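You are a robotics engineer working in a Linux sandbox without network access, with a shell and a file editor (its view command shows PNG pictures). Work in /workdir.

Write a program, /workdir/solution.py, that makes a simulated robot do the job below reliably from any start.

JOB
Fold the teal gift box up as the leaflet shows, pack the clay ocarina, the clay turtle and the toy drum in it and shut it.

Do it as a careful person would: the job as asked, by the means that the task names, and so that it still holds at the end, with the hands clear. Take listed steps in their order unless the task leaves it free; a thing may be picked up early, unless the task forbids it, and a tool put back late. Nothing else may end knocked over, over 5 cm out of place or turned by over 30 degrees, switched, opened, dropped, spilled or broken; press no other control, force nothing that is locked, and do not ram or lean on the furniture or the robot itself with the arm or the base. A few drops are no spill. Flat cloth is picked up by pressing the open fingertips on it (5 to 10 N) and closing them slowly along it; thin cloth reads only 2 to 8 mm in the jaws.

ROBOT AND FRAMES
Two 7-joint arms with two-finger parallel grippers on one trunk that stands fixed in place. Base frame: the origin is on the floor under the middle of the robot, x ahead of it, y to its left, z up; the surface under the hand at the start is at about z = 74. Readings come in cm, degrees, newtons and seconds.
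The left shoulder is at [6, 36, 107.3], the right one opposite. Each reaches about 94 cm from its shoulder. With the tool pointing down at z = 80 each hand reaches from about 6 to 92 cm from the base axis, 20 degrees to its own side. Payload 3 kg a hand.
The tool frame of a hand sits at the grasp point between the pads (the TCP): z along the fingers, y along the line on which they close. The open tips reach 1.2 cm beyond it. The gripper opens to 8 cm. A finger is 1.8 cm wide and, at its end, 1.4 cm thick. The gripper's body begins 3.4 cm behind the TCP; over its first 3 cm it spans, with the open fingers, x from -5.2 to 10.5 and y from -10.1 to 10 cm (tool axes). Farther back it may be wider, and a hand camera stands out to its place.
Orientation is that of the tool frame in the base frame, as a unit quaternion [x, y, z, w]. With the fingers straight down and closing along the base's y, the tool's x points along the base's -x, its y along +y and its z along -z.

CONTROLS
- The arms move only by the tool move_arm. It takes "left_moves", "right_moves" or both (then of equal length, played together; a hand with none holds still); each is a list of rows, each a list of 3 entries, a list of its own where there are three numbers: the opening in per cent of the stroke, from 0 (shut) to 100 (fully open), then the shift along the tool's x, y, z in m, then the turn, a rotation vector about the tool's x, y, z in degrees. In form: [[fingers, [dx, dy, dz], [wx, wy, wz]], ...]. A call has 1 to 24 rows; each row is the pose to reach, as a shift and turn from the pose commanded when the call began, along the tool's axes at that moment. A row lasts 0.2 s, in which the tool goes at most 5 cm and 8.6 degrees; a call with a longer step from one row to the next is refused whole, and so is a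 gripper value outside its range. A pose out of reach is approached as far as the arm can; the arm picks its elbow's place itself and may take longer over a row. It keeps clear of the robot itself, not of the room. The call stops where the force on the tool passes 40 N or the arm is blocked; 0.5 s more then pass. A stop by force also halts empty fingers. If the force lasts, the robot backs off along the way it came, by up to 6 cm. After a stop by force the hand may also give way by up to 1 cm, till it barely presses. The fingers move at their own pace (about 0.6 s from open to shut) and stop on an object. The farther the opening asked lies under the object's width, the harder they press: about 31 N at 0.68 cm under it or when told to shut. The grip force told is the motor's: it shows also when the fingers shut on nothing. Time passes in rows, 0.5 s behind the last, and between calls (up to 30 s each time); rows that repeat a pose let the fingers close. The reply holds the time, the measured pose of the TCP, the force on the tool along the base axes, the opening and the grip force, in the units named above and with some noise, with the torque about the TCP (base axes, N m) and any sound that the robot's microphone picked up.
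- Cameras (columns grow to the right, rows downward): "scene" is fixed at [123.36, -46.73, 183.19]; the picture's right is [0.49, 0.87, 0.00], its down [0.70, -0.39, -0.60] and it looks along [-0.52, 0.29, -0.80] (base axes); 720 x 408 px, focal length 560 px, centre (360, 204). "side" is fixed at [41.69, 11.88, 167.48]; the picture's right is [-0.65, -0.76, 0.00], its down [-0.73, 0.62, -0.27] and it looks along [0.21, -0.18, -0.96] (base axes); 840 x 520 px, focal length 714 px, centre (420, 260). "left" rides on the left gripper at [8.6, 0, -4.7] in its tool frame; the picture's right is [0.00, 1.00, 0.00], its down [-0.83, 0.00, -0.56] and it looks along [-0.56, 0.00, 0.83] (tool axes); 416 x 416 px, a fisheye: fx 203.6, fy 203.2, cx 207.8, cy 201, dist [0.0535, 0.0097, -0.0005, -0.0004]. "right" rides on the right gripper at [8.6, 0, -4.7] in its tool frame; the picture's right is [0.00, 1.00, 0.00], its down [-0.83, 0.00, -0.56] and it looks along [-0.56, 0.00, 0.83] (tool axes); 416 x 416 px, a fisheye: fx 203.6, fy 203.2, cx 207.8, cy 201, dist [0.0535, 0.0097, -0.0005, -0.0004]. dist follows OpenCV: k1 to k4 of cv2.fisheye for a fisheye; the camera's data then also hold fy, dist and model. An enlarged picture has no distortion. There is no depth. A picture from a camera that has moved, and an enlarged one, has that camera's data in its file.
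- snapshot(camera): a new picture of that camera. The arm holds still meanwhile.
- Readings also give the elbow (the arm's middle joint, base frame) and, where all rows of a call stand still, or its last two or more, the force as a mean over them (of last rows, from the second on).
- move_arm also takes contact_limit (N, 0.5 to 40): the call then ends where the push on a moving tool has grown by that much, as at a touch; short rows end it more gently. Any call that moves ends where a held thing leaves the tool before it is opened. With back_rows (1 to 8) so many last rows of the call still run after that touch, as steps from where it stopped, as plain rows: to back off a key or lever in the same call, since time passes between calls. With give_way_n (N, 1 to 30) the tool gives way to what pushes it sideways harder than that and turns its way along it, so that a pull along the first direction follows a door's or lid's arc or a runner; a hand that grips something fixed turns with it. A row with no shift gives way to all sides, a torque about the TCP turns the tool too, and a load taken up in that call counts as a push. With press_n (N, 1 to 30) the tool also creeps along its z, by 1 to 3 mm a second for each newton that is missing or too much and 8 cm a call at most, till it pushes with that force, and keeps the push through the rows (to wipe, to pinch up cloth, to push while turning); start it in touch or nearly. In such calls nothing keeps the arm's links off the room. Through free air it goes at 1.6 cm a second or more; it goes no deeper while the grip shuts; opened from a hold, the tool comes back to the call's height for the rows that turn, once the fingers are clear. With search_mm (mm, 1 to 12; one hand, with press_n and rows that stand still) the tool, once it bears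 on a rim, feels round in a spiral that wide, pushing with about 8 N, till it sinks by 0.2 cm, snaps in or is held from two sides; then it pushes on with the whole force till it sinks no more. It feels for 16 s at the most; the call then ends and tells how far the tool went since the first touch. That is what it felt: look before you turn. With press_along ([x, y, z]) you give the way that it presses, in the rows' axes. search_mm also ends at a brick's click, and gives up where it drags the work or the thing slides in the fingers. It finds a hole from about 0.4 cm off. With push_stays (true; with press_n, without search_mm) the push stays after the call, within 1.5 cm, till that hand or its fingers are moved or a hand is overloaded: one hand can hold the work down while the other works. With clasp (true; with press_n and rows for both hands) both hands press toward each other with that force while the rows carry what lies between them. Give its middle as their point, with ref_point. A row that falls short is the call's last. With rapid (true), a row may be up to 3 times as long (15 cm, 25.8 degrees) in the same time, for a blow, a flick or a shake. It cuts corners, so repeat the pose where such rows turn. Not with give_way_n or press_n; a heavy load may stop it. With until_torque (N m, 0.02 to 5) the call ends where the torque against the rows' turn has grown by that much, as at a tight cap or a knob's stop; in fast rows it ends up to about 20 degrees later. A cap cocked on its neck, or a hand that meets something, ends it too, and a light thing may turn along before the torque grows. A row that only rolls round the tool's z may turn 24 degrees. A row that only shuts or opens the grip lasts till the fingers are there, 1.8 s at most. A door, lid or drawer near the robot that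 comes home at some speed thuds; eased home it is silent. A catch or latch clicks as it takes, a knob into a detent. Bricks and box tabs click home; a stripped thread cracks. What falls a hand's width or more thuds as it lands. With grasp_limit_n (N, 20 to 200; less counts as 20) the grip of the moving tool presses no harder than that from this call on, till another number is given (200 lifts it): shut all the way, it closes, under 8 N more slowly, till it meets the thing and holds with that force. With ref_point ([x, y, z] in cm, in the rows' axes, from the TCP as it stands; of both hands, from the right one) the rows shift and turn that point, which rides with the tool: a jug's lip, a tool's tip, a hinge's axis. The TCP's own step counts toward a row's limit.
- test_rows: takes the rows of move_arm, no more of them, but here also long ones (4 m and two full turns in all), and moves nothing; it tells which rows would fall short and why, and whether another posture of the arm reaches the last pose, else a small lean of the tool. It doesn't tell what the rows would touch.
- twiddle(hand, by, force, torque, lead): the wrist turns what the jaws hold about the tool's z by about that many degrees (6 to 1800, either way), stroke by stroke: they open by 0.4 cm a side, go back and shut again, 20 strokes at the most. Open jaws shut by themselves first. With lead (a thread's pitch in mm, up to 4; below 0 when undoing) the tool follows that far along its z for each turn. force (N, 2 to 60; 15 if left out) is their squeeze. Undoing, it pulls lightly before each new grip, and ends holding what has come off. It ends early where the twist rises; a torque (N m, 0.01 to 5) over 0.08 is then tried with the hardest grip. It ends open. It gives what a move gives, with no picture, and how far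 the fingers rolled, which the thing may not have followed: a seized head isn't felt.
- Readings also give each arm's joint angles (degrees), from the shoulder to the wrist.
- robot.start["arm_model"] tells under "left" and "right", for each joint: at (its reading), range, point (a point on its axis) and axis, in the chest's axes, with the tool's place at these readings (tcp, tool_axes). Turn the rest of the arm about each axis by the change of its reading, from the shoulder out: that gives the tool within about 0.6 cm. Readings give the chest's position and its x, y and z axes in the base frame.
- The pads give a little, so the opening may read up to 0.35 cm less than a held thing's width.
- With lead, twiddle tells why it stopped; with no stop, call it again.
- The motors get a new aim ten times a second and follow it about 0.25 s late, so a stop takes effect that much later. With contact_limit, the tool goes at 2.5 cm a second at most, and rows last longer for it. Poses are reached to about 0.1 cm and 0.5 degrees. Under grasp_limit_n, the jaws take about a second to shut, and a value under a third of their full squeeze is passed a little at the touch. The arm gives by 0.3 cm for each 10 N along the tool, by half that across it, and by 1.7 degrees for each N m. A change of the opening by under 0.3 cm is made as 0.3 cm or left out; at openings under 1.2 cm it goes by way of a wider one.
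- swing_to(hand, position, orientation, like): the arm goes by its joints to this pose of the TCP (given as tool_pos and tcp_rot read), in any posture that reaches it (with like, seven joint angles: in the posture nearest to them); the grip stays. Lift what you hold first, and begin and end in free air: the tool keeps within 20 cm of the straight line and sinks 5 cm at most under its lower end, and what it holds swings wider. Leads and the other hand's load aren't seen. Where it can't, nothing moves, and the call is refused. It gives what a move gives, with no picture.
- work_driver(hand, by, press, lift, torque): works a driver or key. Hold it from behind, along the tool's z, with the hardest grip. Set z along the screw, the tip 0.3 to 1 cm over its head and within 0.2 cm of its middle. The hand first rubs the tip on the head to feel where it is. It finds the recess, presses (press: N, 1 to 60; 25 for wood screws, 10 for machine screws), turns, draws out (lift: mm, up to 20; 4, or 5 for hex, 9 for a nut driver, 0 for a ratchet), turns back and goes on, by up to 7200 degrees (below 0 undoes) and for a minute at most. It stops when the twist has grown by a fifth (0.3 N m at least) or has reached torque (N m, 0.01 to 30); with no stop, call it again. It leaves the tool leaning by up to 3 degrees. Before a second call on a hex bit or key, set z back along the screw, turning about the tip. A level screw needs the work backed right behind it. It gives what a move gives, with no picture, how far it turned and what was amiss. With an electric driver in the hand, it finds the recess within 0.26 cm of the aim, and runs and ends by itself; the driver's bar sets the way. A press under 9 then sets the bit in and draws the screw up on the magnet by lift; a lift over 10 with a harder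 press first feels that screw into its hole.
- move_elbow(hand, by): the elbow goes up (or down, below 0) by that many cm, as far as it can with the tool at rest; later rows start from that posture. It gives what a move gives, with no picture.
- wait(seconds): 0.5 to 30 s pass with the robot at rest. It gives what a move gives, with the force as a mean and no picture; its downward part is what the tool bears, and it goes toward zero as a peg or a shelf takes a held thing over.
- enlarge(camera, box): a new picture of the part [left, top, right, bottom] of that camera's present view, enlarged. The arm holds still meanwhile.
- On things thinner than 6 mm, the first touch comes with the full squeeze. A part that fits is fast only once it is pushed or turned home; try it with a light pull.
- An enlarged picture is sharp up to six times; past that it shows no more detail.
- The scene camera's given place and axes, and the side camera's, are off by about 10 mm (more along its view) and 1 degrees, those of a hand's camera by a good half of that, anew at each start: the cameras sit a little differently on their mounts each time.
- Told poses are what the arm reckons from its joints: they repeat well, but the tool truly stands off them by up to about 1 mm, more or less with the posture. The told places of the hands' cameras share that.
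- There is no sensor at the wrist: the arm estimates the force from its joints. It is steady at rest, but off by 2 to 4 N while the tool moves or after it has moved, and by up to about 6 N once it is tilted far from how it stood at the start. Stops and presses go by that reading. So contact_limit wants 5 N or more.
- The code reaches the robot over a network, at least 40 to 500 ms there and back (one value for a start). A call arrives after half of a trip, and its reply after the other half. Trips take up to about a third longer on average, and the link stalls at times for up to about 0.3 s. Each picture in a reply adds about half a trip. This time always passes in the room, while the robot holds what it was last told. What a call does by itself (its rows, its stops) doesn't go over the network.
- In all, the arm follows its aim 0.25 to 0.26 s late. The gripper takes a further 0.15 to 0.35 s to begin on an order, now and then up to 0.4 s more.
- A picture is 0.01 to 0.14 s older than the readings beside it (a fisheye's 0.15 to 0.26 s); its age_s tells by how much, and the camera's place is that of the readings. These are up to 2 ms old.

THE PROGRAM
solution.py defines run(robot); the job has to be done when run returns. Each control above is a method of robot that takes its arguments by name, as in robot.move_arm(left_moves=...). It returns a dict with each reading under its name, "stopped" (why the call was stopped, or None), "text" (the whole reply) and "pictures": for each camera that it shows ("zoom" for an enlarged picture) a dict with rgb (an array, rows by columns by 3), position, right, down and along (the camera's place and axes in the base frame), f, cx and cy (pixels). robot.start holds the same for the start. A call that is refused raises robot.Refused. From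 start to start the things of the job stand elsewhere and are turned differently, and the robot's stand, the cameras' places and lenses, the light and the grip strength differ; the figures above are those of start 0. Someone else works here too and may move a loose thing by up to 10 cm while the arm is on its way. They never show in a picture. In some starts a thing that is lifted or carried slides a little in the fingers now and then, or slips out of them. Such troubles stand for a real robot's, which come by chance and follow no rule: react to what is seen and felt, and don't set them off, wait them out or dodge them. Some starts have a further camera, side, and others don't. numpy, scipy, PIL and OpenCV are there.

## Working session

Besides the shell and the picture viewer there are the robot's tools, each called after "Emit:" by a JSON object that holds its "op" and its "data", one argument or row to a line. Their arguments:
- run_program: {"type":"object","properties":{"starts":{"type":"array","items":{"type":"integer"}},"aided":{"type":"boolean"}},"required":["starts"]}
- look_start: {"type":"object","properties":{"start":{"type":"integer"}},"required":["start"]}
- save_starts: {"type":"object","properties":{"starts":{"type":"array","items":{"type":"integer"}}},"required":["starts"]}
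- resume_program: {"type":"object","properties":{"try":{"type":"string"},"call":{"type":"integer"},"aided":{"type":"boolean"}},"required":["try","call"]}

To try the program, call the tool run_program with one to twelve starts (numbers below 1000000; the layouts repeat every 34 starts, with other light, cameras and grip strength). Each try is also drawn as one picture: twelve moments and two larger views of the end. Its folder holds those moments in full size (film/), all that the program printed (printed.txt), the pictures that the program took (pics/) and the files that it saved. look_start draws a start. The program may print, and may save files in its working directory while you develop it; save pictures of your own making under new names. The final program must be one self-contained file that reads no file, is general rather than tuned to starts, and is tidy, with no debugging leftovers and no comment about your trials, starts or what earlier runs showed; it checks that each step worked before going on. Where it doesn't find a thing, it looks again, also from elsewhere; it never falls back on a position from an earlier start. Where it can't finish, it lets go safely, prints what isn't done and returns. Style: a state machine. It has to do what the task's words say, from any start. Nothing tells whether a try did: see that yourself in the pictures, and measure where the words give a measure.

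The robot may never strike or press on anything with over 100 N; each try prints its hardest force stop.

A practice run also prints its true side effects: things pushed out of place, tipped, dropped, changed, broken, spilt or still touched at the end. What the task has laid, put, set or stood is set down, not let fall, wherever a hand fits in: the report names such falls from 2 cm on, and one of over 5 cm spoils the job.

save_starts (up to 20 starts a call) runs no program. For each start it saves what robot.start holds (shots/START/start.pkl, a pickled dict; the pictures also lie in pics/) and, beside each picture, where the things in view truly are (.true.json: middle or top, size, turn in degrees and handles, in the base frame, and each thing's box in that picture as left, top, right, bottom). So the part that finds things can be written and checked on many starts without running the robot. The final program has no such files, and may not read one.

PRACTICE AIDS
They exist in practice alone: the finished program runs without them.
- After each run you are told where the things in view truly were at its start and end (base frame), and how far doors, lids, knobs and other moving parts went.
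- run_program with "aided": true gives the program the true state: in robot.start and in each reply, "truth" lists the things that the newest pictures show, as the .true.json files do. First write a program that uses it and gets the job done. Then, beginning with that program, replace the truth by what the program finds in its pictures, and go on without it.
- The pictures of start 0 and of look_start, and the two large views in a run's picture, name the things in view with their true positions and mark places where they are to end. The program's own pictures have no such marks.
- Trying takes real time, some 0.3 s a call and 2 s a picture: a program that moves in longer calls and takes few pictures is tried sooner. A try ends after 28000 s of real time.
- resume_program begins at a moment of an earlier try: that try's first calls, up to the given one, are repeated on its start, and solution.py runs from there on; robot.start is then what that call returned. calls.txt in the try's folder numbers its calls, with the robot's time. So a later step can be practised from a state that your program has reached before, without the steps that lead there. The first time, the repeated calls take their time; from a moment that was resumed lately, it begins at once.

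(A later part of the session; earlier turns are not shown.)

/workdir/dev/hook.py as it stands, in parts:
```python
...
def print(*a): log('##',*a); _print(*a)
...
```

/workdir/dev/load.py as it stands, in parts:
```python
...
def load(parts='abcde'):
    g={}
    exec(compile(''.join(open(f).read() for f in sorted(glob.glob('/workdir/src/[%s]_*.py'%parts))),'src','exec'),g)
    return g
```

```bash
cd /workdir && cat src/c_box.py src/e_plan.py
```

```text
# ---------------------------------------------------------------- the card

SKIN = 0.15             # half the card's thickness
SIDE_AT, END_AT = 7.65, 7.16    # creases round the base, from its middle
WALL = 5.11             # height of the walls
INNER_EDGE = 17.72      # free edge of the inner wall in the flat blank
LID = 13.3
FLAP_AT, FLAP = 25.57, 4.3
WING_AT, WING = 7.19, 4.28

Panel = namedtuple('Panel', 'parent way at outline')


def whole(*half):
    """An outline that is symmetric about the box's middle line."""
    return [*half, *[(-u, y) for u, y in reversed(half)]]


def cut_blank():
    """The panels of the flat blank. Each hangs on its parent by a crease at that distance that way."""
    panels = {
        'base': Panel(None, 0, 0, whole((SIDE_AT, -END_AT), (SIDE_AT, END_AT))),
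        'front wall': Panel('base', 270, END_AT, whole((7.8, -END_AT), (7.8, -12.27))),
        'wall top': Panel('front wall', 270, 12.27, whole((7.35, -12.27), (7.35, -12.95))),
        'inner wall': Panel('wall top', 270, 12.95, whole((7.35, -12.95), (7.02, -INNER_EDGE), (6.05, -INNER_EDGE),
                                                          (5.65, -18.02), (2.7, -18.02), (2.35, -INNER_EDGE))),
        'back wall': Panel('base', 90, END_AT, whole((7.8, END_AT), (7.8, 12.27))),
        'lid': Panel('back wall', 90, 12.27, whole((WING_AT, 12.27), (WING_AT, FLAP_AT))),
        'flap': Panel('lid', 90, FLAP_AT, whole((6.72, FLAP_AT), (5.52, 29.89))),
    }
    wing = vec((WING_AT, 13), (8.3, 13.25), (9.45, 14.3), (10.6, 15.9), (11.47, 17.65), (11.47, 23.15), (WING_AT, 25))
    side = vec((SIDE_AT, -6.82), (12.75, -6.82), (12.75, 6.82), (SIDE_AT, 6.82))
    ear = vec((7.95, 6.82), (12.55, 6.82), (12.55, 10.7), (11.6, 12.65), (7.95, 12.7))
    for hand, s in SIDE.items():
        panels[hand + ' wing'] = Panel('lid', 90 - 90 * s, WING_AT, wing * (s, 1))
        panels[hand + ' side'] = Panel('base', 90 - 90 * s, SIDE_AT, side * (s, 1))
        panels[hand + ' back ear'] = Panel(hand + ' side', 90, 6.82, ear * (s, 1))
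        panels[hand + ' front ear'] = Panel(hand + ' side', 270, 6.82, ear * (s, -1))
    return panels


PANELS = cut_blank()
CREASES = [name for name in PANELS if name != 'base']


def rim(outline, spacing):
    """Points along an outline, and the outward direction at each."""
    corners = vec(*outline)
    sense = np.sign(cv2.contourArea(corners.astype(np.float32), True))
    points, outward = [], []
    for a, b in zip(corners, np.roll(corners, -1, 0)):
        length = np.linalg.norm(b - a)
        count = int(np.ceil(length / spacing))
        points += [a + (b - a) * (k + 0.5) / count for k in range(count)]
        outward += [vec(b[1] - a[1], a[0] - b[0]) * sense / length] * count
    return vec(*points), vec(*outward)


RIMS = {name: rim(panel.outline, 0.6) for name, panel in PANELS.items()}


class Box(Frame):
    """Where the box stands and how far each crease is folded."""

    def __init__(self, x, y, yaw, folds=None):
        super().__init__(x, y, yaw, mirror=sind(yaw) < 0)
        self.stand = vec(x, y, yaw)
        self.folds = {**dict.fromkeys(CREASES, 0.0), **(folds or {})}
        self.placed = {'base': (self.axes, self.world((0, 0, SKIN)))}
        for name in CREASES:
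            parent, way, at, _ = PANELS[name]
            out, up, angle = vec(*unit(way), 0), vec(0, 0, 1), self.folds[name]
            turn = (np.eye(3) + (cosd(angle) - 1) * (np.outer(out, out) + np.outer(up, up))
                    + sind(angle) * (np.outer(up, out) - np.outer(out, up)))
            axes, origin = self.placed[parent]
            self.placed[name] = axes @ turn, origin + axes @ (out - turn @ out) * at

    def refolded(self, folds):
        return Box(*self.stand, {**self.folds, **folds})

    def lid_slope(self):
        return self.folds['back wall'] + self.folds['lid']

    def face(self, name, points, eye=None):
        """Points of the flat blank where that panel has them now: on the face turned to the eye, if given."""
        axes, origin = self.placed[name]
        lift = 0.0 if eye is None else SKIN * np.sign((eye - origin) @ axes[:, 2])
        return origin + np.asarray(points, float) @ axes[:, :2].T + lift * axes[:, 2]

    def edges(self):
        return np.vstack([self.face(name, RIMS[name][0]) for name in PANELS])


# ---------------------------------------------------------------- planning

def outward(hand):
    """The heading, in the box's frame, that turns a hand's camera to its own side."""
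    return 90 - 90 * SIDE[hand]


def roles(box):
    """The hand that works at the front wall and the one that works at the lid. The right one takes the far end."""
    return ('right', 'left') if box.axes[0, 1] < 0 else ('left', 'right')


def clearance(pose, points, load=0.0):
    """The least distance from the hand, and a toy of that radius in it, to any of the points."""
    if not len(points):
        return np.inf
    half = pose.opening / 2
    low = vec((-1, half, -1), (-1, half, -3.4), (-3, 0, -30), (-5.2, 0, -30), (-6, 0, -30), (-load, 0, -0.6))
    high = vec((1, half + 1.4, TIP), (1, half + 2.2, -1), (3, 10.2, -3.4), (10.5, 3, -3.4), (6, 6, -9), (load, load, 1.7))
    seen = (points - pose.place) @ pose.axes
    seen[:, 1] = np.abs(seen[:, 1])
    beyond = np.maximum(np.maximum(low[:, None] - seen, seen - high[:, None]), 0)[:6 if load else 5]
    return np.sqrt((beyond ** 2).sum(axis=2).min())


def toy_points(toys):
    """Points that fill the toys' bodies."""
    points = [toy.place + vec(*reach * KINDS[name].sizes[0] * unit(way), z) for name, toy in toys.items()
              for way in range(0, 360, 30) for reach, z in ((1.1, 1.2), (0.6, 2.2))]
    return vec(*points).reshape(-1, 3)


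def lack(have, want):
    return max(0.0, want - have)


def key_poses(box, phase):
    """The farthest-flung poses of a phase of the folding, and the stretch of the box that needs table under it."""
    front, lid = roles(box)
    f, l = SIDE[front], SIDE[lid]
    if phase == 'tray':
        poses = [(front, box.pose((0, -19.5, 0), outward(front))),
                 (front, box.pose((0, -16.5, 3.7), outward(front), 0, -17 * f)),
                 (lid, box.pose((2.8 * l, 16.5, 0.4), 90, 6, -12 * l)),
                 (lid, box.pose((0, 7.4, 5), 90, 32, 0, 8))]
        for hand, s in SIDE.items():
            poses += [(hand, box.pose((15 * s, 0, 0), 90)), (hand, box.pose((14.5 * s, 0, 1), outward(hand), 8)),
                      *[(hand, box.pose((5.4 * s, y, 2.6), outward(hand), 8, 0, 7)) for y in (-6.5, 6.5)]]
        return poses, (-13, 18)
    poses = [(front, box.pose((10.7 * f, -7, 5.4), 270, 22, 0, 8))]
    if phase == 'shut':
        return poses + [(front, box.pose((0, 12.5, 6), 90, 33, 0, 8)),
                        (lid, box.pose((3 * l, -4.5, 7.5), outward(lid), 8, -35 * l, 3)),
                        (lid, box.pose((3 * l, 27, 11), outward(lid), 8, 10 * l))], (-9, 10)
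    poses += [(lid, box.pose((4.4 * l, 32, 0), outward(lid))), (lid, box.pose((13.4 * l, 32.6, 4), outward(lid))),
              (lid, box.pose((4.4 * l, 29.7, 3.3), outward(lid), 0, 15 * l))]
    for hand, s in SIDE.items():
        poses += [(hand, box.pose((13.7 * s, 20.2, 0), 90)), (hand, box.pose((13.2 * s, 20.2, 1), outward(hand), 9)),
                  (hand, box.pose((4.7 * s, 19.6, 0.4), outward(hand), 7, 0, 4))]
    return poses, (-9, 23.5)


def sweep(box, goal):
    """The box at some moments of a slide to that stand."""
    return [Box(*box.stand + share * (goal - box.stand), box.folds) for share in (0.25, 0.5, 0.75, 1)]


class Siting:
    """Rates places for the box: in reach, on the table and clear of everything else."""

    def __init__(self, box, desk, toys):
        self.box, self.desk, self.toys = box, desk, toys
        self.yaw = 90 * np.sign(sind(box.stand[2])) + 360 * np.round(box.stand[2] / 360)
        self.rim = box.local(box.edges())
        self.toy_points = toy_points(toys)

    def trouble(self, stand, phase):
        """By how many cm, in all, that stand falls short for the phase."""
        frame = Frame(*stand, mirror=self.yaw < 0)
        poses, span = key_poses(frame, phase)
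        corners = frame.world([(u, y, 0) for u in (-9.5, 9.5) for y in span])
        return (lack(corners[:, 0].min(), self.desk.near) + lack(corners[:, 1].min(), self.desk.right)
                + sum(lack(REACH, stretch(hand, pose)) for hand, pose in poses)
                + lack(min(pose.place[0] for _, pose in poses), ELBOW_ROOM)
                + lack(min(clearance(pose, self.desk.obstacles) for hand, pose in poses if hand == 'left'), 2)
                + 3 * lack(min(clearance(pose, self.toy_points) for _, pose in poses), 1))

    def shove(self, stand):
        """How far the card would push into the toys on its way to that stand."""
        worst = 0.0
        for share in np.linspace(0.2, 1, 5):
            rim = Frame(*self.box.stand + share * (stand - self.box.stand), mirror=self.yaw < 0).world(self.rim)
            for name, toy in self.toys.items():
                gap = np.linalg.norm((rim - toy.place)[:, :2], axis=1).min()
                inside = cv2.pointPolygonTest(cv2.convexHull(rim[:, :2].astype(np.float32)), toy.place[:2], False) > 0
                worst = max(worst, lack(-gap if inside else gap, KINDS[name].radius + 0.5))
        return worst

    def best(self, phase, later):
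        def cost(place):
            stand = vec(*place, self.yaw)
            return (self.trouble(stand, phase) + 0.3 * sum(self.trouble(stand, other) for other in later)
                    + 0.5 * self.shove(stand) + 0.01 * np.linalg.norm(place - self.box.stand[:2])
                    + 0.03 * lack(place[1] - self.desk.right, 13) + 0.1 * lack(place[1], -18) + 0.03 * lack(place[0], 52))

        place = min((vec(x, y) for x in range(42, 70, 4) for y in range(-28, 4, 4)), key=cost)
        for size in (2, 1, 0.5):
            place = min((place + size * vec(x, y) for x in (-1, 0, 1) for y in (-1, 0, 1)), key=cost)
        return vec(*place, self.yaw)


def within_wrist(hand, pose):
    return abs(hand_angles(hand, pose.axes)[0] - MID_HEADING[hand]) < 158


def grasps(name, toy, points):
    """For each hand, the best way to take the toy and its cost. Far toys are taken with the hand leaning back."""
    kind, spot = KINDS[name], Frame(*toy.place[:2], z=toy.place[2])
    best = {}
    for hand in HANDS:
        for head in toy.heading + np.arange(0, 360, 15):
            for lean in range(0, -41, -8):
                for opening in (7.2, 5.8):
                    pose = spot.pose((0, 0, GRASP_LEVEL + 0.95 * sind(-lean)), head, lean, 0, opening)
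                    pose = pose._replace(place=pose.place + vec(*unit(head), 0) * 0.6 * sind(-lean))
                    cost = (3 * lack(REACH, stretch(hand, pose)) - lean / 12 + 0.4 * (7.2 - opening) + 0.3 * (hand == 'right')
                            + (kind.sizes[0] > kind.sizes[1]) * 3 * sind(head - toy.heading) ** 2)
                    if within_wrist(hand, pose) and cost < best.get(hand, (np.inf,))[0]:
                        cost += 5 * lack(clearance(pose, points), 1.5)
                        best[hand] = min(best.get(hand, (np.inf,)), (cost, pose), key=lambda option: option[0])
    return best


def stowed(name, toy, box, slack=0.0):
    """Whether the toy lies in the tray, clear of where the wings and the flap go."""
    u, y, _ = box.local(toy.place)
    size = KINDS[name].sizes[0] - slack
    return abs(u) + size < 6.5 and -5.6 < y - size and y + size < 6.7


def slot(name, hand, box, others, points):
    """The best pose in which that hand can lay the toy in the tray, and its cost."""
    kind = KINDS[name]
    best = np.inf, None
    for u in kind.slot[0] + np.arange(-7, 7.1, 0.5):
        for y in kind.slot[1] + np.arange(-6, 6.1, 0.5):
            place = box.world((u, y, 0))
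            if not stowed(name, Toy(place, 0), box, slack=-0.3):
                continue
            base = 0.2 * np.hypot(u - kind.slot[0], y - kind.slot[1]) + 5 * sum(
                lack(np.linalg.norm((place - toy.place)[:2]), kind.sizes[0] + KINDS[other].sizes[0] + 0.8)
                for other, toy in others.items())
            for head in range(0, 360, 90):
                pose = box.pose((u, y, 2 * SKIN + GRASP_LEVEL), head, 0, 0, 2 * kind.sizes[1] + 0.8)
                cost = (base + 3 * lack(REACH, stretch(hand, pose))
                        + 5 * lack(6.5 - abs(u), kind.radius if head % 180 == 0 else 0))
                if within_wrist(hand, pose) and cost < best[0]:
                    cost += 5 * lack(clearance(pose._replace(place=pose.place + vec(0, 0, 1)), points), 0.6)
                    best = min(best, (cost, pose), key=lambda option: option[0])
    return best
```

```bash
cd /workdir && cat src/d_eyes.py; cat dev/hook.py; cat build.py
```

```text
# ---------------------------------------------------------------- pictures

def disc(radius):
    return cv2.getStructuringElement(cv2.MORPH_ELLIPSE, (2 * radius + 1,) * 2)


def morph(mask, operation, radius):
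    return cv2.morphologyEx(mask.astype(np.uint8), operation, disc(radius)) > 0


def sample(image, pixels):
    return map_coordinates(image, pixels[:, ::-1].T, order=1, mode='nearest')


class View:
    """An undistorted picture of a hand's camera, sorted by colour."""

    def __init__(self, hand, picture, tool_axes):
        self.hand, self.tool_axes = hand, tool_axes
        self.told = vec(*picture['position']), np.c_[picture['right'], picture['down'], picture['along']]
        self.f, self.centre = picture['f'], vec(picture['cx'], picture['cy']) - 0.5
        self.rgb = cv2.GaussianBlur(picture['rgb'].astype(np.float32), (0, 0), 0.7)
        self.hue, self.saturation, self.value = cv2.split(cv2.cvtColor(self.rgb / 255, cv2.COLOR_RGB2HSV))
        red, green, blue = cv2.split(self.rgb)
        tint = (green + blue) / 2 - red - 0.04 * green
        foreign = morph((self.saturation < 0.2) | (self.hue < 150) & (self.hue > 70) | (self.hue > 208)
                        & (self.hue < 260), cv2.MORPH_OPEN, 2)
        self.unknown = morph(foreign, cv2.MORPH_DILATE, 2)
        self.teal = morph((tint > 0) & ~foreign, cv2.MORPH_OPEN, 1)
        fine = (cv2.resize(tint, None, fx=3, fy=3) > 0).astype(np.uint8)
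        fine &= cv2.resize(morph(self.teal, cv2.MORPH_DILATE, 1).astype(np.uint8), None, fx=3, fy=3)
        outside, inside = (cv2.distanceTransform(mask, cv2.DIST_L2, 5) for mask in (1 - fine, fine))
        self.gap = (outside - inside + fine - 0.5)[1::3, 1::3] / 3
        self.mount(np.zeros(6))

    def mount(self, error):
        """Corrects the told camera by a shift and a turn in the tool's axes."""
        place, axes = self.told
        self.eye = place + self.tool_axes @ error[:3]
        self.axes = Rotation.from_rotvec(self.tool_axes @ np.radians(error[3:])).as_matrix() @ axes

    def project(self, points):
        seen = (points - self.eye) @ self.axes
        return self.centre + self.f * seen[..., :2] / np.maximum(seen[..., 2:], 1)

    def floor(self, pixels, z):
        """Where the rays through these pixels meet the level z."""
        rays = np.c_[(pixels - self.centre) / self.f, np.ones(len(pixels))] @ self.axes.T
        return self.eye + rays * (z - self.eye[2]) / np.minimum(rays[:, 2:], -0.05)

    def shows(self, pixels):
        return np.all((pixels > 2) & (pixels < vec(*self.hue.shape[::-1]) - 3), axis=-1)

    def silhouette(self, box):
        mask = np.zeros(self.hue.shape, np.uint8)
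        for name, panel in PANELS.items():
            corners = self.project(box.face(name, panel.outline, self.eye))
            cv2.fillPoly(mask, [np.round(corners * 16).astype(np.int32)], 1, shift=4)
        return morph(mask, cv2.MORPH_CLOSE, 1)

    def skyline(self, box):
        """For each panel, the points of its rim that lie on the outline of the whole box."""
        filled = self.silhouette(box).astype(np.float32)
        depth = cv2.distanceTransform(filled.astype(np.uint8), cv2.DIST_L2, 3)
        picks = {}
        for name, (points, outward) in RIMS.items():
            pixels = self.project(box.face(name, points, self.eye))
            beyond = self.project(box.face(name, points + 0.5 * outward, self.eye))
            keep = (sample(depth, pixels) < 1.6) & (sample(depth, beyond) < sample(depth, pixels) + 0.2)
            picks[name] = points[keep & self.shows(pixels) & (sample(self.unknown.astype(np.float32), pixels) < 0.5)]
        return picks

    def gaps(self, box, picks):
        """How many pixels each of those points lies off the teal outline."""
        return sample(self.gap, self.project(np.vstack([box.face(n, p, self.eye) for n, p in picks.items()])))


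def misfit(views, box):
    """The share of the box's silhouettes that disagrees with the teal in the pictures."""
    wrong = area = 0
    for view in views:
        drawn = view.silhouette(box)
        _, labels = cv2.connectedComponents(view.teal.astype(np.uint8))
        teal = np.isin(labels, labels[drawn & view.teal])
        wrong += np.sum((drawn ^ morph(teal, cv2.MORPH_CLOSE, 2)) & ~view.unknown)
        area += np.sum(drawn & ~view.unknown)
    return wrong / max(area, 1)


def fit(views, build, start, spread, slacks):
    """Adjusts the numbers from which build makes the box till its outline lies on the teal one."""
    numbers = start
    for slack in slacks:
        box = build(numbers)
        picks = [view.skyline(box) for view in views]

        def residuals(values):
            trial = build(values)
            gaps = np.concatenate([view.gaps(trial, pick) for view, pick in zip(views, picks)]) / slack
            return np.r_[np.sign(gaps) * np.sqrt(np.log1p(gaps ** 2)), (values - start) / spread]

        for _ in range(3):
            now = residuals(numbers)
            slopes = np.array([residuals(numbers + nudge) - now for nudge in np.diag(spread) / 100]).T * 100
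            step = np.linalg.lstsq(slopes, -now, rcond=None)[0] * spread
            numbers = min((numbers + share * step for share in (0.0, 0.3, 1.0, 2.0)),
                          key=lambda values: np.sum(residuals(values) ** 2))
    return numbers


def fit_box(views, guess, loose, slacks=(8, 4, 2, 1)):
    """Fits the box's stand and the loose creases."""
    def build(values):
        return Box(*values[:3], {**guess.folds, **dict(zip(loose, values[3:]))})

    start = np.r_[guess.stand, [guess.folds[name] for name in loose]]
    return build(fit(views, build, start, np.r_[4, 4, 10, [20] * len(loose)], slacks))


def search_box(views, folds):
    """Finds the box, folded like that, anywhere on the table by the biggest teal patch of each view."""
    found = []
    flat = np.vstack([Box(0, 0, 90, folds).face(name, RIMS[name][0]) for name in PANELS])[:, :2]
    behind = -(flat[:, 0].min() + flat[:, 0].max()) / 2
    for view in views:
        count, labels, stats, _ = cv2.connectedComponentsWithStats(view.teal.astype(np.uint8))
        if count < 2:
            continue
        pixels = np.argwhere(labels == 1 + np.argmax(stats[1:, cv2.CC_STAT_AREA]))[:, ::-1]
        (x, y), size, angle = cv2.minAreaRect(view.floor(pixels, TABLE + 1)[:, :2].astype(np.float32))
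        for way in (angle + 90 * (size[0] < size[1]) + turn for turn in (0, 180)):
            found.append(fit_box(views, Box(*(vec(x, y) - behind * unit(way)), way - 90, folds), [], (16, 8, 4)))
    return found


def calibrate(views, box):
    """Fits the flat blank and the mounts of both cameras together."""
    def build(values):
        for view in views:
            view.mount(values[3:].reshape(2, 6)[HANDS.index(view.hand)])
        return Box(*values[:3], box.folds)

    spread = np.r_[4, 4, 10, np.tile([0.5, 0.5, 0.5, 0.6, 0.6, 0.6], 2)]
    numbers = fit(views, build, np.r_[box.stand, np.zeros(12)], spread, (6, 3, 1.5, 1, 1))
    return build(numbers), dict(zip(HANDS, numbers[3:].reshape(2, 6)))


# ---------------------------------------------------------------- toys and table

Kind = namedtuple('Kind', 'hues level bulge sizes radius slot')
Toy = namedtuple('Toy', 'place heading')
KINDS = {
    'clay ocarina': Kind((208, 260), 1.2, 1.1, (2.55, 1.9), 2.7, (-3.4, 1.6)),
    'clay turtle': Kind((70, 150), 1.2, 1.0, (2.15, 1.8), 3.3, (2.9, 1.6)),
    'toy drum': Kind(None, 2.2, 0.0, (2.05, 2.05), 2.1, (-0.6, -2.9)),
}


def sightings(view, kind, floor):
    """The patches that look like that toy standing on this floor, each with how far off its size is."""
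    def coloured(hues):
        return (view.hue > hues[0]) & (view.hue < hues[1]) & (view.saturation > 0.15)

    if kind.hues:
        mask = coloured(kind.hues)
    else:
        mask = (view.saturation < 0.31) & (view.value > 0.75 * np.median(view.value[view.saturation > 0.35]))
        mask &= ~np.any([coloured(other.hues) for other in KINDS.values() if other.hues], axis=0)
    mask = morph(morph(morph(mask, cv2.MORPH_OPEN, 1), cv2.MORPH_CLOSE, 2), cv2.MORPH_OPEN, 3)
    for contour in cv2.findContours(mask.astype(np.uint8), cv2.RETR_EXTERNAL, cv2.CHAIN_APPROX_NONE)[0]:
        hull = cv2.convexHull(contour)
        pixels = hull[:, 0].astype(float)
        if not view.shows(pixels).all() or cv2.contourArea(contour) < 0.8 * cv2.contourArea(hull):
            continue
        m = cv2.moments(view.floor(pixels, floor + kind.level)[:, :2].astype(np.float32))
        if m['m00'] < 4:
            continue
        place = vec(m['m10'] / m['m00'], m['m01'] / m['m00'], floor)
        slant = (place - view.eye)[:2] / (view.eye[2] - floor - kind.level) * kind.bulge
        squares, ways = np.linalg.eigh(4 * vec((m['mu20'], m['mu11']), (m['mu11'], m['mu02'])) / m['m00']
                                       - np.outer(slant, slant))
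        off = np.abs(np.sqrt(np.abs(squares[::-1])) - kind.sizes).max()
        if off < 0.6:
            yield off + np.linalg.norm(place - view.eye) / 100, Toy(place, np.degrees(np.arctan2(*ways[::-1, 1])))


class Desk:
    """The clear part of the table: its near and right edges, and what stands round it."""

    CELL = 0.5
    GRID = np.dstack(np.meshgrid(np.arange(10, 110, CELL), np.arange(-55, 55, CELL), [TABLE], indexing='ij'))

    def __init__(self, views, box):
        shape = self.GRID.shape[:2]
        clear, votes = np.zeros(shape, bool), np.zeros(shape)
        for view in views:
            drawn = view.silhouette(box)
            round_it = morph(drawn, cv2.MORPH_DILATE, 14) & ~drawn & (view.saturation > 0.3)
            like = ((np.abs(view.hue - np.median(view.hue[round_it])) < 6)
                    & (view.saturation > 0.6 * np.median(view.saturation[round_it])))
            pixels = view.project(self.GRID.reshape(-1, 3))
            wood, card, shown = ((view.shows(pixels) & (sample(mask.astype(np.float32), pixels) > 0.5)).reshape(shape)
                                 for mask in (morph(like, cv2.MORPH_OPEN, 3), drawn, ~drawn & ~view.unknown))
            clear |= wood | card
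            votes += 2 * wood - 1.0 * shown
        row, column = self.cell(box.origin)
        first_row = np.argmin(np.cumsum(votes[:row, column:column + 40].sum(axis=1))) + 1
        first_column = np.argmin(np.cumsum(votes[first_row:row + 30, :column].sum(axis=0))) + 1
        self.near, self.right = self.GRID[first_row, first_column, :2]
        clear[:first_row] = clear[:, :first_column] = False
        _, labels = cv2.connectedComponents(morph(morph(clear, cv2.MORPH_CLOSE, 1), cv2.MORPH_OPEN, 2).astype(np.uint8))
        self.clear = morph(labels == labels[row, column], cv2.MORPH_CLOSE, 8)
        border = morph(self.clear, cv2.MORPH_DILATE, 1) & ~self.clear
        border[:first_row + 6] = border[:, :first_column + 6] = False
        feet = self.GRID[border][::3]
        self.obstacles = np.vstack([feet + vec(0, LEAFLET_LEAN * z, z) for z in (1, 5, 9, 13, 17)])

    def cell(self, place):
        index = np.round((place[:2] - self.GRID[0, 0, :2]) / self.CELL).astype(int)
        return tuple(np.clip(index, 0, vec(*self.GRID.shape[:2]).astype(int) - 1))

    def holds(self, place):
        return self.clear[self.cell(place)]


def find_toy(views, kind, desk, box):
    """The best sighting of that toy on the table or on the card, or None."""
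    seen = [found for view in views for found in sightings(view, kind, TABLE) if desk.holds(found[1].place)]
    if not seen:
        return None
    toy = min(seen, key=lambda found: found[0])[1]
    if np.all(np.abs(box.local(toy.place)[:2]) < (SIDE_AT, END_AT)):
        seen = [found for view in views for found in sightings(view, kind, TABLE + 2 * SKIN)
                if np.linalg.norm(found[1].place - toy.place) < 2]
    return min(seen, key=lambda found: found[0])[1] if seen else toy




# ======== development hook (not part of the final program)
import pickle, base64, traceback, time
np.set_printoptions(precision=2, suppress=True, linewidth=200)
LOG=open('log.txt','w',buffering=1)
_print=print
def log(*a): LOG.write(' '.join(str(x) for x in a)+'\n')
def print(*a): log('##',*a); _print(*a)
SHORT={n:''.join(w[0] for w in n.split()) for n in CREASES}; SHORT.update({'lid':'l','flap':'f'})
class Spy:
    def __init__(s,robot):
        s.r=robot; s.start=robot.start; s.Refused=robot.Refused; s.T={}; s.fresh=set(); s.n=0; s.job=None; s.take(robot.start); s.time=robot.start.get('time_s',0)
    def take(s,r):
        for t in r.get('truth',[]): s.T[t['name']]=t; s.fresh.add(t['name'])
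        s.time=r.get('time_s',getattr(s,'time',0)); return r
    def folds(s,only=None):
        b=s.T.get('teal gift box'); out={}
        if not b: return out
        for n,t in s.T.items():
            if 'now' in t and n.startswith('teal gift box ') and (only is None or n in only):
                k=n[14:].replace('lid wing','wing').replace('lid flap','flap')
                if b['yaw']>0: k=k.replace('left','L').replace('right','left').replace('L','right')
                out[k]=t['now']
        return out
    def enlarge(s,**k): s.n+=1; return s.take(s.r.enlarge(**k))
    def swing_to(s,**k):
        s.n+=1; a=s.job.arms.reply[k['hand']+'_joint angles']; r=s.take(s.r.swing_to(**k)); log('  %d t%.0f swing'%(s.n,s.time),k['hand'],a,r[k['hand']+'_joint angles'],r['stopped'] or ''); return r
    def test_rows(s,**k): s.n+=1; return s.r.test_rows(**k)
    def wait(s,**k): s.n+=1; return s.take(s.r.wait(**k))
    def move_arm(s,**k):
        s.n+=1; before=s.folds(); r=s.take(s.r.move_arm(**k)); j=s.job; o=''
        who=[f.name for f in traceback.extract_stack()[:-1] if f.name not in ('go','move','_send','run','<module>','state','<genexpr>')][-2:]
        for h in HANDS:
            if h+'_moves' in k or np.linalg.norm(r[h+'_contact_force'])>30:
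                F=j.box or Frame(0,0); R=Rotation.from_quat(r[h+'_tcp_rot']).as_matrix()
                o+=' %s(%.2f %.2f %.2f|%.0f %.0f %.0f|%.1f)'%(h[0].upper(),*F.local(vec(*r[h+'_tool_pos'])+TIP*R[:,2]),*vec(*r[h+'_contact_force'])@F.axes,r[h+'_opening'])
        b=s.T.get('teal gift box')
        if b and j.box:
            p=j.box.local(b['centre'])
            if abs(p[:2]).max()>0.25 or b.get('tilt'): o+=' box %.1f %.1f t%s'%(*p[:2],b.get('tilt'))
        o+=' '+' '.join('%s=%.0f'%(SHORT[n],a) for n,a in s.folds().items() if abs(a-before.get(n,0))>2)
        ex=[l for l in r['text'].split('\n') if l.strip() and not l.startswith(('time_s','left_','right_','chest','left joints','right joints','stops so far'))]
        if 'out of reach' in r['text'] or 'leant' in r['text']: o+=' q %s %s'%(r['left_joint angles'],r['right_joint angles'])
        ex=[l[:150] for l in ex if 'as much' not in l and 'press_n' not in k or l.startswith('heard')]
        if r['stopped'] and ('blocked' in r['stopped'] or 'passed its' in r['stopped']): log('FULL',repr(r['text']))
        log('  %d t%.0f'%(s.n,s.time),'/'.join(who)+('*' if r['stopped'] else ''),o,*ex)
        return r
def run(robot):
    spy=Spy(robot); job=Job(spy); spy.job=job; state0='survey'; looks=[]
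    stop_at=STOP_AT; globals()['JOB']=job
    if RESUME and spy.time>5:
        _,spy.n,stop,data=min(RESUME,key=lambda r:abs(r[0]-spy.time)); stop_at=stop or STOP_AT
        st=pickle.loads(base64.b64decode(data)); state0=st['state']; job.mounts=st['mounts']; job.loose=st['loose']; job.box=Box(*st['stand'],st['folds'])
        job.toys={n:Toy(*t) for n,t in st['toys'].items()}; job.desk=Desk.__new__(Desk); job.desk.__dict__.update(st['desk']); job.arms.clicks=st['clicks']; job.arms.upset=st.get('upset',False)
    view0=job.view
    def view(hand,part=WIDE):
        r=spy.enlarge(camera=hand,box=part); p=r['pictures']['zoom']; v=View(hand,p,job.arms.measured(hand).axes); v.mount(job.mounts[hand])
        v.raw=dict(hand=hand,picture=p,axes=v.tool_axes,mount=job.mounts[hand],n=spy.n)
        if part!=WIDE or job.desk is None: pickle.dump(dict(v.raw,truth=dict(spy.T)),open('view%03d.pkl'%spy.n,'wb'))
        return v
    job.view=view
    match0=job.match
    def match(views):
        t=time.process_time(); b=match0(views); tb=spy.T.get('teal gift box'); tf=spy.folds()
        pickle.dump(dict(views=[v.raw for v in views],stand=job.box.stand,folds=job.box.folds,expected=job.expected,loose=job.loose,truth=dict(spy.T),true_folds=tf),open('look%03d.pkl'%spy.n,'wb'))
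        o='LOOK %d (%.1f %.1f %.1f) mis %.3f cpu %.1f'%(spy.n,*b.stand,misfit(views,b),time.process_time()-t)
        if tb: o+=' err %.2f %.2f %.1f'%(*b.local(tb['centre'])[:2],(b.stand[2]-tb['yaw']+180)%360-180)
        log(o,' '.join('%s=%.0f%s'%(SHORT[n],b.folds[n],'/%.0f'%tf[n] if n in tf else '') for n in job.loose))
        if USE_TRUTH and tb:
            good=np.abs(b.local(tb['centre'])[:2]).max()<0.35 and abs((b.stand[2]-tb['yaw']+180)%360-180)<1.3
            return Box(*(b.stand if good else (*tb['centre'][:2],tb['yaw'])),{**b.folds,**tf})
        return b
    job.match=match
    send0=job.arms._send
    def send(rows,o):
        r=send0(rows,o)
        for h,p in rows.items():
            a=job.arms.aim[h]; off=np.linalg.norm(a.place-p[-1].place); t=np.degrees(Rotation.from_matrix(a.axes.T@p[-1].axes).magnitude())
            if not o and (off>0.25 or t>0.5): log('     resync',h,'%.2f %.1f'%(off,t))
        return r
    job.arms._send=send
    see0=job.see_toys
    def see(views):
        out=see0(views); log('TOYS',*['%s%s(%.1f %.1f)%s'%(n[-7:].split()[-1][:3],'' if n in out else '?',*job.box.local(t.place)[:2],'e%.1f'%np.linalg.norm(t.place[:2]-spy.T[n]['centre'][:2]) if n in spy.T else '') for n,t in job.toys.items()]); return out
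    job.see_toys=see
    def wrap(name):
        fn=getattr(job,name.replace(' ','_'))
        def state():
            log('STATE',name,'call',spy.n,'t%.0f'%spy.time)
            if job.desk: pickle.dump(dict(state=name,mounts=job.mounts,loose=job.loose,stand=job.box.stand,folds=job.box.folds,toys={n:tuple(t) for n,t in job.toys.items()},desk=job.desk.__dict__,clicks=job.arms.clicks),open('ck%03d.pkl'%spy.n,'wb'))
            nxt=fn()
            if name=='survey': log('DESK',job.desk.near,job.desk.right,job.box.stand,job.mounts,spy.T.get('teal gift box'))
            return 'done' if nxt==stop_at else nxt
        setattr(job,name.replace(' ','_'),state)
    for name in VISITS: wrap(name)
    if FINE:
        move0=job.arms.move
        def move(ways,step=4.5,turn=8.0,**o):
            if o or not any(f.name in FINE for f in traceback.extract_stack()[-3:]): return move0(ways,step,turn,**o)
            rows=job.arms._rows(ways,step,turn,job.arms.aim); n=len(next(iter(rows.values())))
            for i in range(0,n,3): job.arms._send({h:p[i:i+3] for h,p in rows.items()},o)
            return False
        job.arms.move=move
    if MAX_TROUBLE:
        go0=job.let_go; count=[0]
        def let_go():
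            go0(); count[0]+=1
            if count[0]>=MAX_TROUBLE:
                try: job.look()
                except Failed: pass
                raise StopIteration
        job.let_go=let_go
    try: job.run(state0)
    except StopIteration: log('STOPPED')
    except Exception: log(traceback.format_exc()); raise
    log('END t%.0f'%spy.time,' '.join('%s=%.0f'%(SHORT[n],a) for n,a in spy.folds().items()))
#!/usr/bin/env python3
"""build.py final | dev [truth] [stop=STATE] [trouble=N] [ck=RUNDIR:CALL[:STOP],...] [fine=f,g] [x=file]"""
import sys,glob,base64,re
src=''.join(open(f).read() for f in sorted(glob.glob('/workdir/src/*.py')))
a=sys.argv[1:]; kv=dict(x.split('=') for x in a if '=' in x)
if a[0]=='dev':
    res=[]
    for ck in kv['ck'].split(',') if 'ck' in kv else []:
        d,c0,*stop=ck.split(':')
        t=float(re.search(r'STATE .* call %s t(\d+)'%c0,open('/workdir/runs/%s/log.txt'%d).read()).group(1))
        res.append((t,int(c0),stop[0].replace('_',' ') if stop else None,base64.b64encode(open('/workdir/runs/%s/ck%03d.pkl'%(d,int(c0)),'rb').read()).decode()))
    src+='\n\nUSE_TRUTH=%r; STOP_AT=%r; MAX_TROUBLE=%s; FINE=%r; RESUME=%r\n'%('truth' in a,kv.get('stop','').replace('_',' '),kv.get('trouble',0),kv.get('fine','').split(',') if 'fine' in kv else None,res)+open('/workdir/dev/hook.py').read()
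if 'x' in kv: src+='\n'+open('/workdir/'+kv['x']).read()
compile(src,'solution.py','exec'); open('/workdir/solution.py','w').write(src); print(len(src.splitlines()),'lines')
```

```bash
cd /workdir && grep FULL runs/052_start36/log.txt | cut -c1-1800
```

```text
FULL "time_s: 701.6\nleft_tool_pos: [40.46, 2.11, 75.59]\nleft_tcp_rot: [0.709, 0.703, -0.044, 0.044]\nleft_contact_force: [-4.0, 4.8, 23.3]\nleft_still pressing with: 24\nleft_torque: [0.3, -0.33, 0.32]\nleft_opening: 3.99\nleft_grasp_force: 0.0\nleft_joint angles: [37.2, 28.0, 7.5, 140.3, 13.3, 7.2, -59.9]\nleft_elbow: [22.9, 21.82, 131.42]\nright_tool_pos: [39.74, -7.71, 76.35]\nright_tcp_rot: [-0.699, 0.71, 0.056, 0.059]\nright_contact_force: [1.3, -1.8, 2.0]\nright_torque: [-0.05, 0.2, 0.21]\nright_opening: 0.0\nright_grasp_force: 30.6\nright_joint angles: [20.5, 24.5, 17.4, 149.2, 7.5, 1.6, -60.6]\nright_elbow: [24.1, -26.61, 132.79]\nright joints allow a turn about the tool's z of: [0.0, -210.0]\nchest position: [-0.04, -0.01, 107.3]\nchest axes: [[1.0, 0.0, 0.0005], [0.0, 1.0, 0.0], [-0.0005, 0.0, 1.0]]\nstops so far: 1\nstopped in row 6 (left hand): the arm was blocked (hand on something outside); the commanded pose is now the measured one"
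```

```bash
cd /workdir && cut -c1-210 runs/052_start36/log.txt | grep -v -E "views_from|rise/|swing|resync" | sed -n '/STATE wings call 272/,$p' | cut -c1-200 | head -120
```

```text
STATE wings call 272 t606
  273 t611 hold_lid/send  R(-4.66 19.41 1.40|1 -0 -0|4.0) box 0.1 0.7 t23 
  274 t612 hold/send  R(-4.60 19.47 1.06|0 -0 -1|4.0) box 0.0 0.9 t25 
  275 t613 touch/send*  R(-4.61 19.41 0.39|1 -0 1|4.0) box 0.0 1.0 t28 
  276 t615 press/send  R(-4.61 19.42 0.34|-3 6 24|4.0) box 0.0 1.0 t28 
  277 t618 fold_wing/send  L(14.81 20.18 3.88|1 -0 1|0.0) box 0.0 1.0 t28 
  278 t621 fold_wing/send  L(14.88 20.20 4.02|-1 0 0|0.0) box 0.0 1.0 t28 
  279 t623 lift_edge/send  L(13.77 20.21 1.54|1 -0 -0|0.0) box 0.0 1.0 t28 
  280 t626 touch/send*  L(13.64 20.22 -0.03|0 0 1|0.0) box 0.0 1.0 t28 
  281 t627 lift_edge/send  L(13.47 20.13 0.00|-0 -1 0|0.0) box 0.0 1.0 t28 
  282 t629 touch/send*  L(12.95 20.16 -0.01|1 -1 0|0.0) box 0.0 1.0 t28 
  283 t630 lift_edge/send  L(12.90 20.18 -0.01|8 0 5|0.0) box 0.0 1.0 t28 
  284 t634 lift_edge/send  L(11.69 20.16 2.73|8 1 2|0.0) box 0.0 1.0 t28 lw=44
  285 t635 lift_edge/send  L(13.95 20.21 1.91|0 -0 1|0.0) box 0.0 1.0 t28 lw=18
  286 t639 push_over/send  L(12.23 20.17 0.30|1 1 0|0.0) box 0.0 1.0 t28 
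  287 t644 push_over/send  L(5.80 20.12 2.20|3 -1 4|0.0) box 0.0 1.0 t28 lw=140
  288 t646 push_over/send  L(5.00 20.13 0.64|1 1 6|0.0) box 0.0 1.0 t28 lw=171
  289 t649 push_over/send  L(9.04 20.14 3.19|-1 0 -1|0.0) box 0.0 1.0 t28 lw=89
  290 t651 fold_wing/send  L(18.07 13.96 16.02|-0 -1 0|0.0) box 0.0 1.0 t28 
  291 t656 release_lid/send  R(-4.75 12.39 13.36|3 -1 -1|4.0) 
LOOK 295 (59.9 -2.9 89.5) mis 0.031 cpu 0.2 err 0.07 0.00 0.5 bw=27/28 l=0/-0 f=48/48 lw=90/89 rw=2/1
TOYS oca(17.5 -4.4)e0.1 tur(24.1 -6.1)e0.5 dru(17.0 16.1)e0.2
STATE wings call 295 t659
  296 t664 hold_lid/send  L(4.65 19.56 1.53|-0 1 2|4.0) box 0.1 0.6 t21 
  297 t665 hold/send  L(4.68 19.51 1.18|1 -1 1|4.0) box 0.1 0.7 t24 
  298 t667 touch/send*  L(4.65 19.51 0.38|0 -0 2|4.0) box 0.1 0.9 t27 
  299 t668 press/send  L(4.65 19.52 0.35|5 6 24|4.0) box 0.1 0.9 t27 
  300 t672 fold_wing/send  R(-14.77 20.28 3.83|1 0 0|0.0) box 0.1 0.9 t27 
  301 t675 fold_wing/send  R(-14.83 20.27 3.97|1 0 -1|0.0) box 0.1 0.9 t27 
  302 t677 lift_edge/send  R(-13.73 20.22 1.62|1 0 0|0.0) box 0.1 0.9 t27 
  303 t680 touch/send*  R(-13.59 20.29 -0.01|0 1 0|0.0) box 0.1 0.9 t27 
  304 t681 lift_edge/send  R(-13.51 20.17 0.01|1 1 1|0.0) box 0.1 0.9 t27 
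  305 t683 touch/send*  R(-12.65 20.24 -0.01|-1 -1 -1|0.0) box 0.1 0.9 t27 
  306 t684 lift_edge/send  R(-12.62 20.22 -0.02|-7 3 1|0.0) box 0.1 0.9 t27 
  307 t685 lift_edge/send  R(-12.60 20.22 -0.02|-11 2 1|0.0) box 0.1 0.9 t27 
  308 t689 lift_edge/send  R(-11.25 20.20 2.70|-6 5 1|0.0) box 0.1 0.9 t27 rw=46
  309 t690 lift_edge/send  R(-13.59 20.10 1.93|2 2 -1|0.0) box 0.1 0.9 t27 rw=19
  310 t694 push_over/send  R(-11.89 20.26 0.29|1 0 -2|0.0) box 0.1 0.9 t27 
  311 t700 push_over/send  R(-5.55 20.14 2.27|-2 -0 3|0.0) box 0.1 0.9 t27 rw=138
FULL "time_s: 701.6\nleft_tool_pos: [40.46, 2.11, 75.59]\nleft_tcp_rot: [0.709, 0.703, -0.044, 0.044]\nleft_contact_force: [-4.0, 4.8, 23.3]\nleft_still pressing with: 24\nleft_torque: [0.3, -0.33, 0.
  312 t702 push_over/send*  R(-4.82 20.11 1.12|-2 -1 2|0.0) box 0.1 0.9 t27 rw=162 stopped in row 6 (left hand): the arm was blocked (hand on something outside); the commanded pose is now the measured
## Trouble with wings: stopped in row 6 (left hand): the arm was blocked (hand on something outside); the commanded pose is now the measured one
  313 t703 let_go/send  L(4.70 19.53 1.49|-0 1 1|4.0) R(-4.82 20.09 2.99|3 -0 -1|0.0) box 0.2 -0.2 t27 rw=89
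LOOK 318 (60.0 -2.6 78.7) mis 0.039 cpu 0.2 err 0.05 0.08 -0.3 bw=27/27 l=-2/-1 f=48/46 lw=91/89 rw=86/85
TOYS oca(17.7 -1.1)e0.1 tur(24.5 -1.5)e0.5 dru(13.4 19.0)e0.2
STOPPED
END t708 lbe=83 rbe=84 ls=89 rs=90 lw=89 rw=85 bw=27 l=-1 wt=83 iw=96 f=46 fw=90
```

```bash
cd /workdir && ls runs/052_start36 runs/052_start36/film | head -80; python3 - <<'E'
import pickle,glob
p=sorted(glob.glob('/workdir/shots/*/start.pkl'))[0]
s=pickle.load(open(p,'rb'))
for h in ('left','right'):
    m=s['arm_model'][h]
    print(h, m)
E
```

```text
runs/052_start36:
calls.txt
ck210.pkl
ck229.pkl
ck256.pkl
ck272.pkl
ck295.pkl
film
film.png
log.txt
look229.pkl
look256.pkl
look272.pkl
look295.pkl
look318.pkl
pics
printed.txt
solution.py

runs/052_start36/film:
00_463s.png
01_488s.png
02_488s.png
03_514s.png
04_544s.png
05_578s.png
06_578s.png
07_611s.png
08_644s.png
09_680s.png
10_680s.png
11_709s.png
left {'at': [5.3, -6.35, 5.0, 125.7, 0.64, 60.59, 9.99], 'range': [[-164.0, 164.0], [-99.0, 99.0], [-164.0, 164.0], [6.0, 174.0], [-164.0, 164.0], [-33.0, 179.0], [-209.0, 119.0]], 'point': [[6.0, 36.0, 0.0], [6.0, 36.0, 0.0], [2.52, 36.32, 31.41], [10.59, 34.85, 32.32], [47.51, 28.27, 20.67], [47.51, 28.27, 20.67], [56.19, 26.75, 9.97]], 'axis': [[0.0, 0.0, -1.0], [0.0924, 0.9957, 0.0], [0.1101, -0.0102, -0.9939], [0.1783, 0.9839, 0.0096], [-0.8583, 0.1507, 0.4906], [0.1729, 0.9849, -0.0001], [-0.0006, 0.0002, 1.0]], 'slides': [False, False, False, False, False, False, False], 'tcp': [56.19, 26.75, -0.03], 'tool_axes': [[-1.0, -0.0005, -0.0006], [-0.0005, 1.0, -0.0002], [0.0006, -0.0002, -1.0]]}
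right {'at': [11.02, 2.43, 4.85, 121.6, -0.27, 55.94, 16.0], 'range': [[-164.0, 164.0], [-99.0, 99.0], [-164.0, 164.0], [6.0, 174.0], [-164.0, 164.0], [-33.0, 179.0], [-209.0, 119.0]], 'point': [[6.0, -36.0, 0.0], [6.0, -36.0, 0.0], [7.31, -35.74, 31.57], [15.24, -33.49, 31.22], [50.28, -23.48, 16.58], [50.28, -23.48, 16.58], [58.75, -21.05, 5.89]], 'axis': [[0.0, 0.0, 1.0], [-0.1912, 0.9816, 0.0], [0.0415, 0.0081, 0.9991], [-0.2734, 0.9619, 0.0036], [0.7968, 0.2285, -0.5594], [-0.2759, 0.9612, -0.0003], [0.0009, 0.0, -1.0]], 'slides': [False, False, False, False, False, False, False], 'tcp': [58.76, -21.05, -4.11], 'tool_axes': [[-1.0, -0.0002, -0.0009], [-0.0002, 1.0, 0.0], [0.0009, 0.0, -1.0]]}
```

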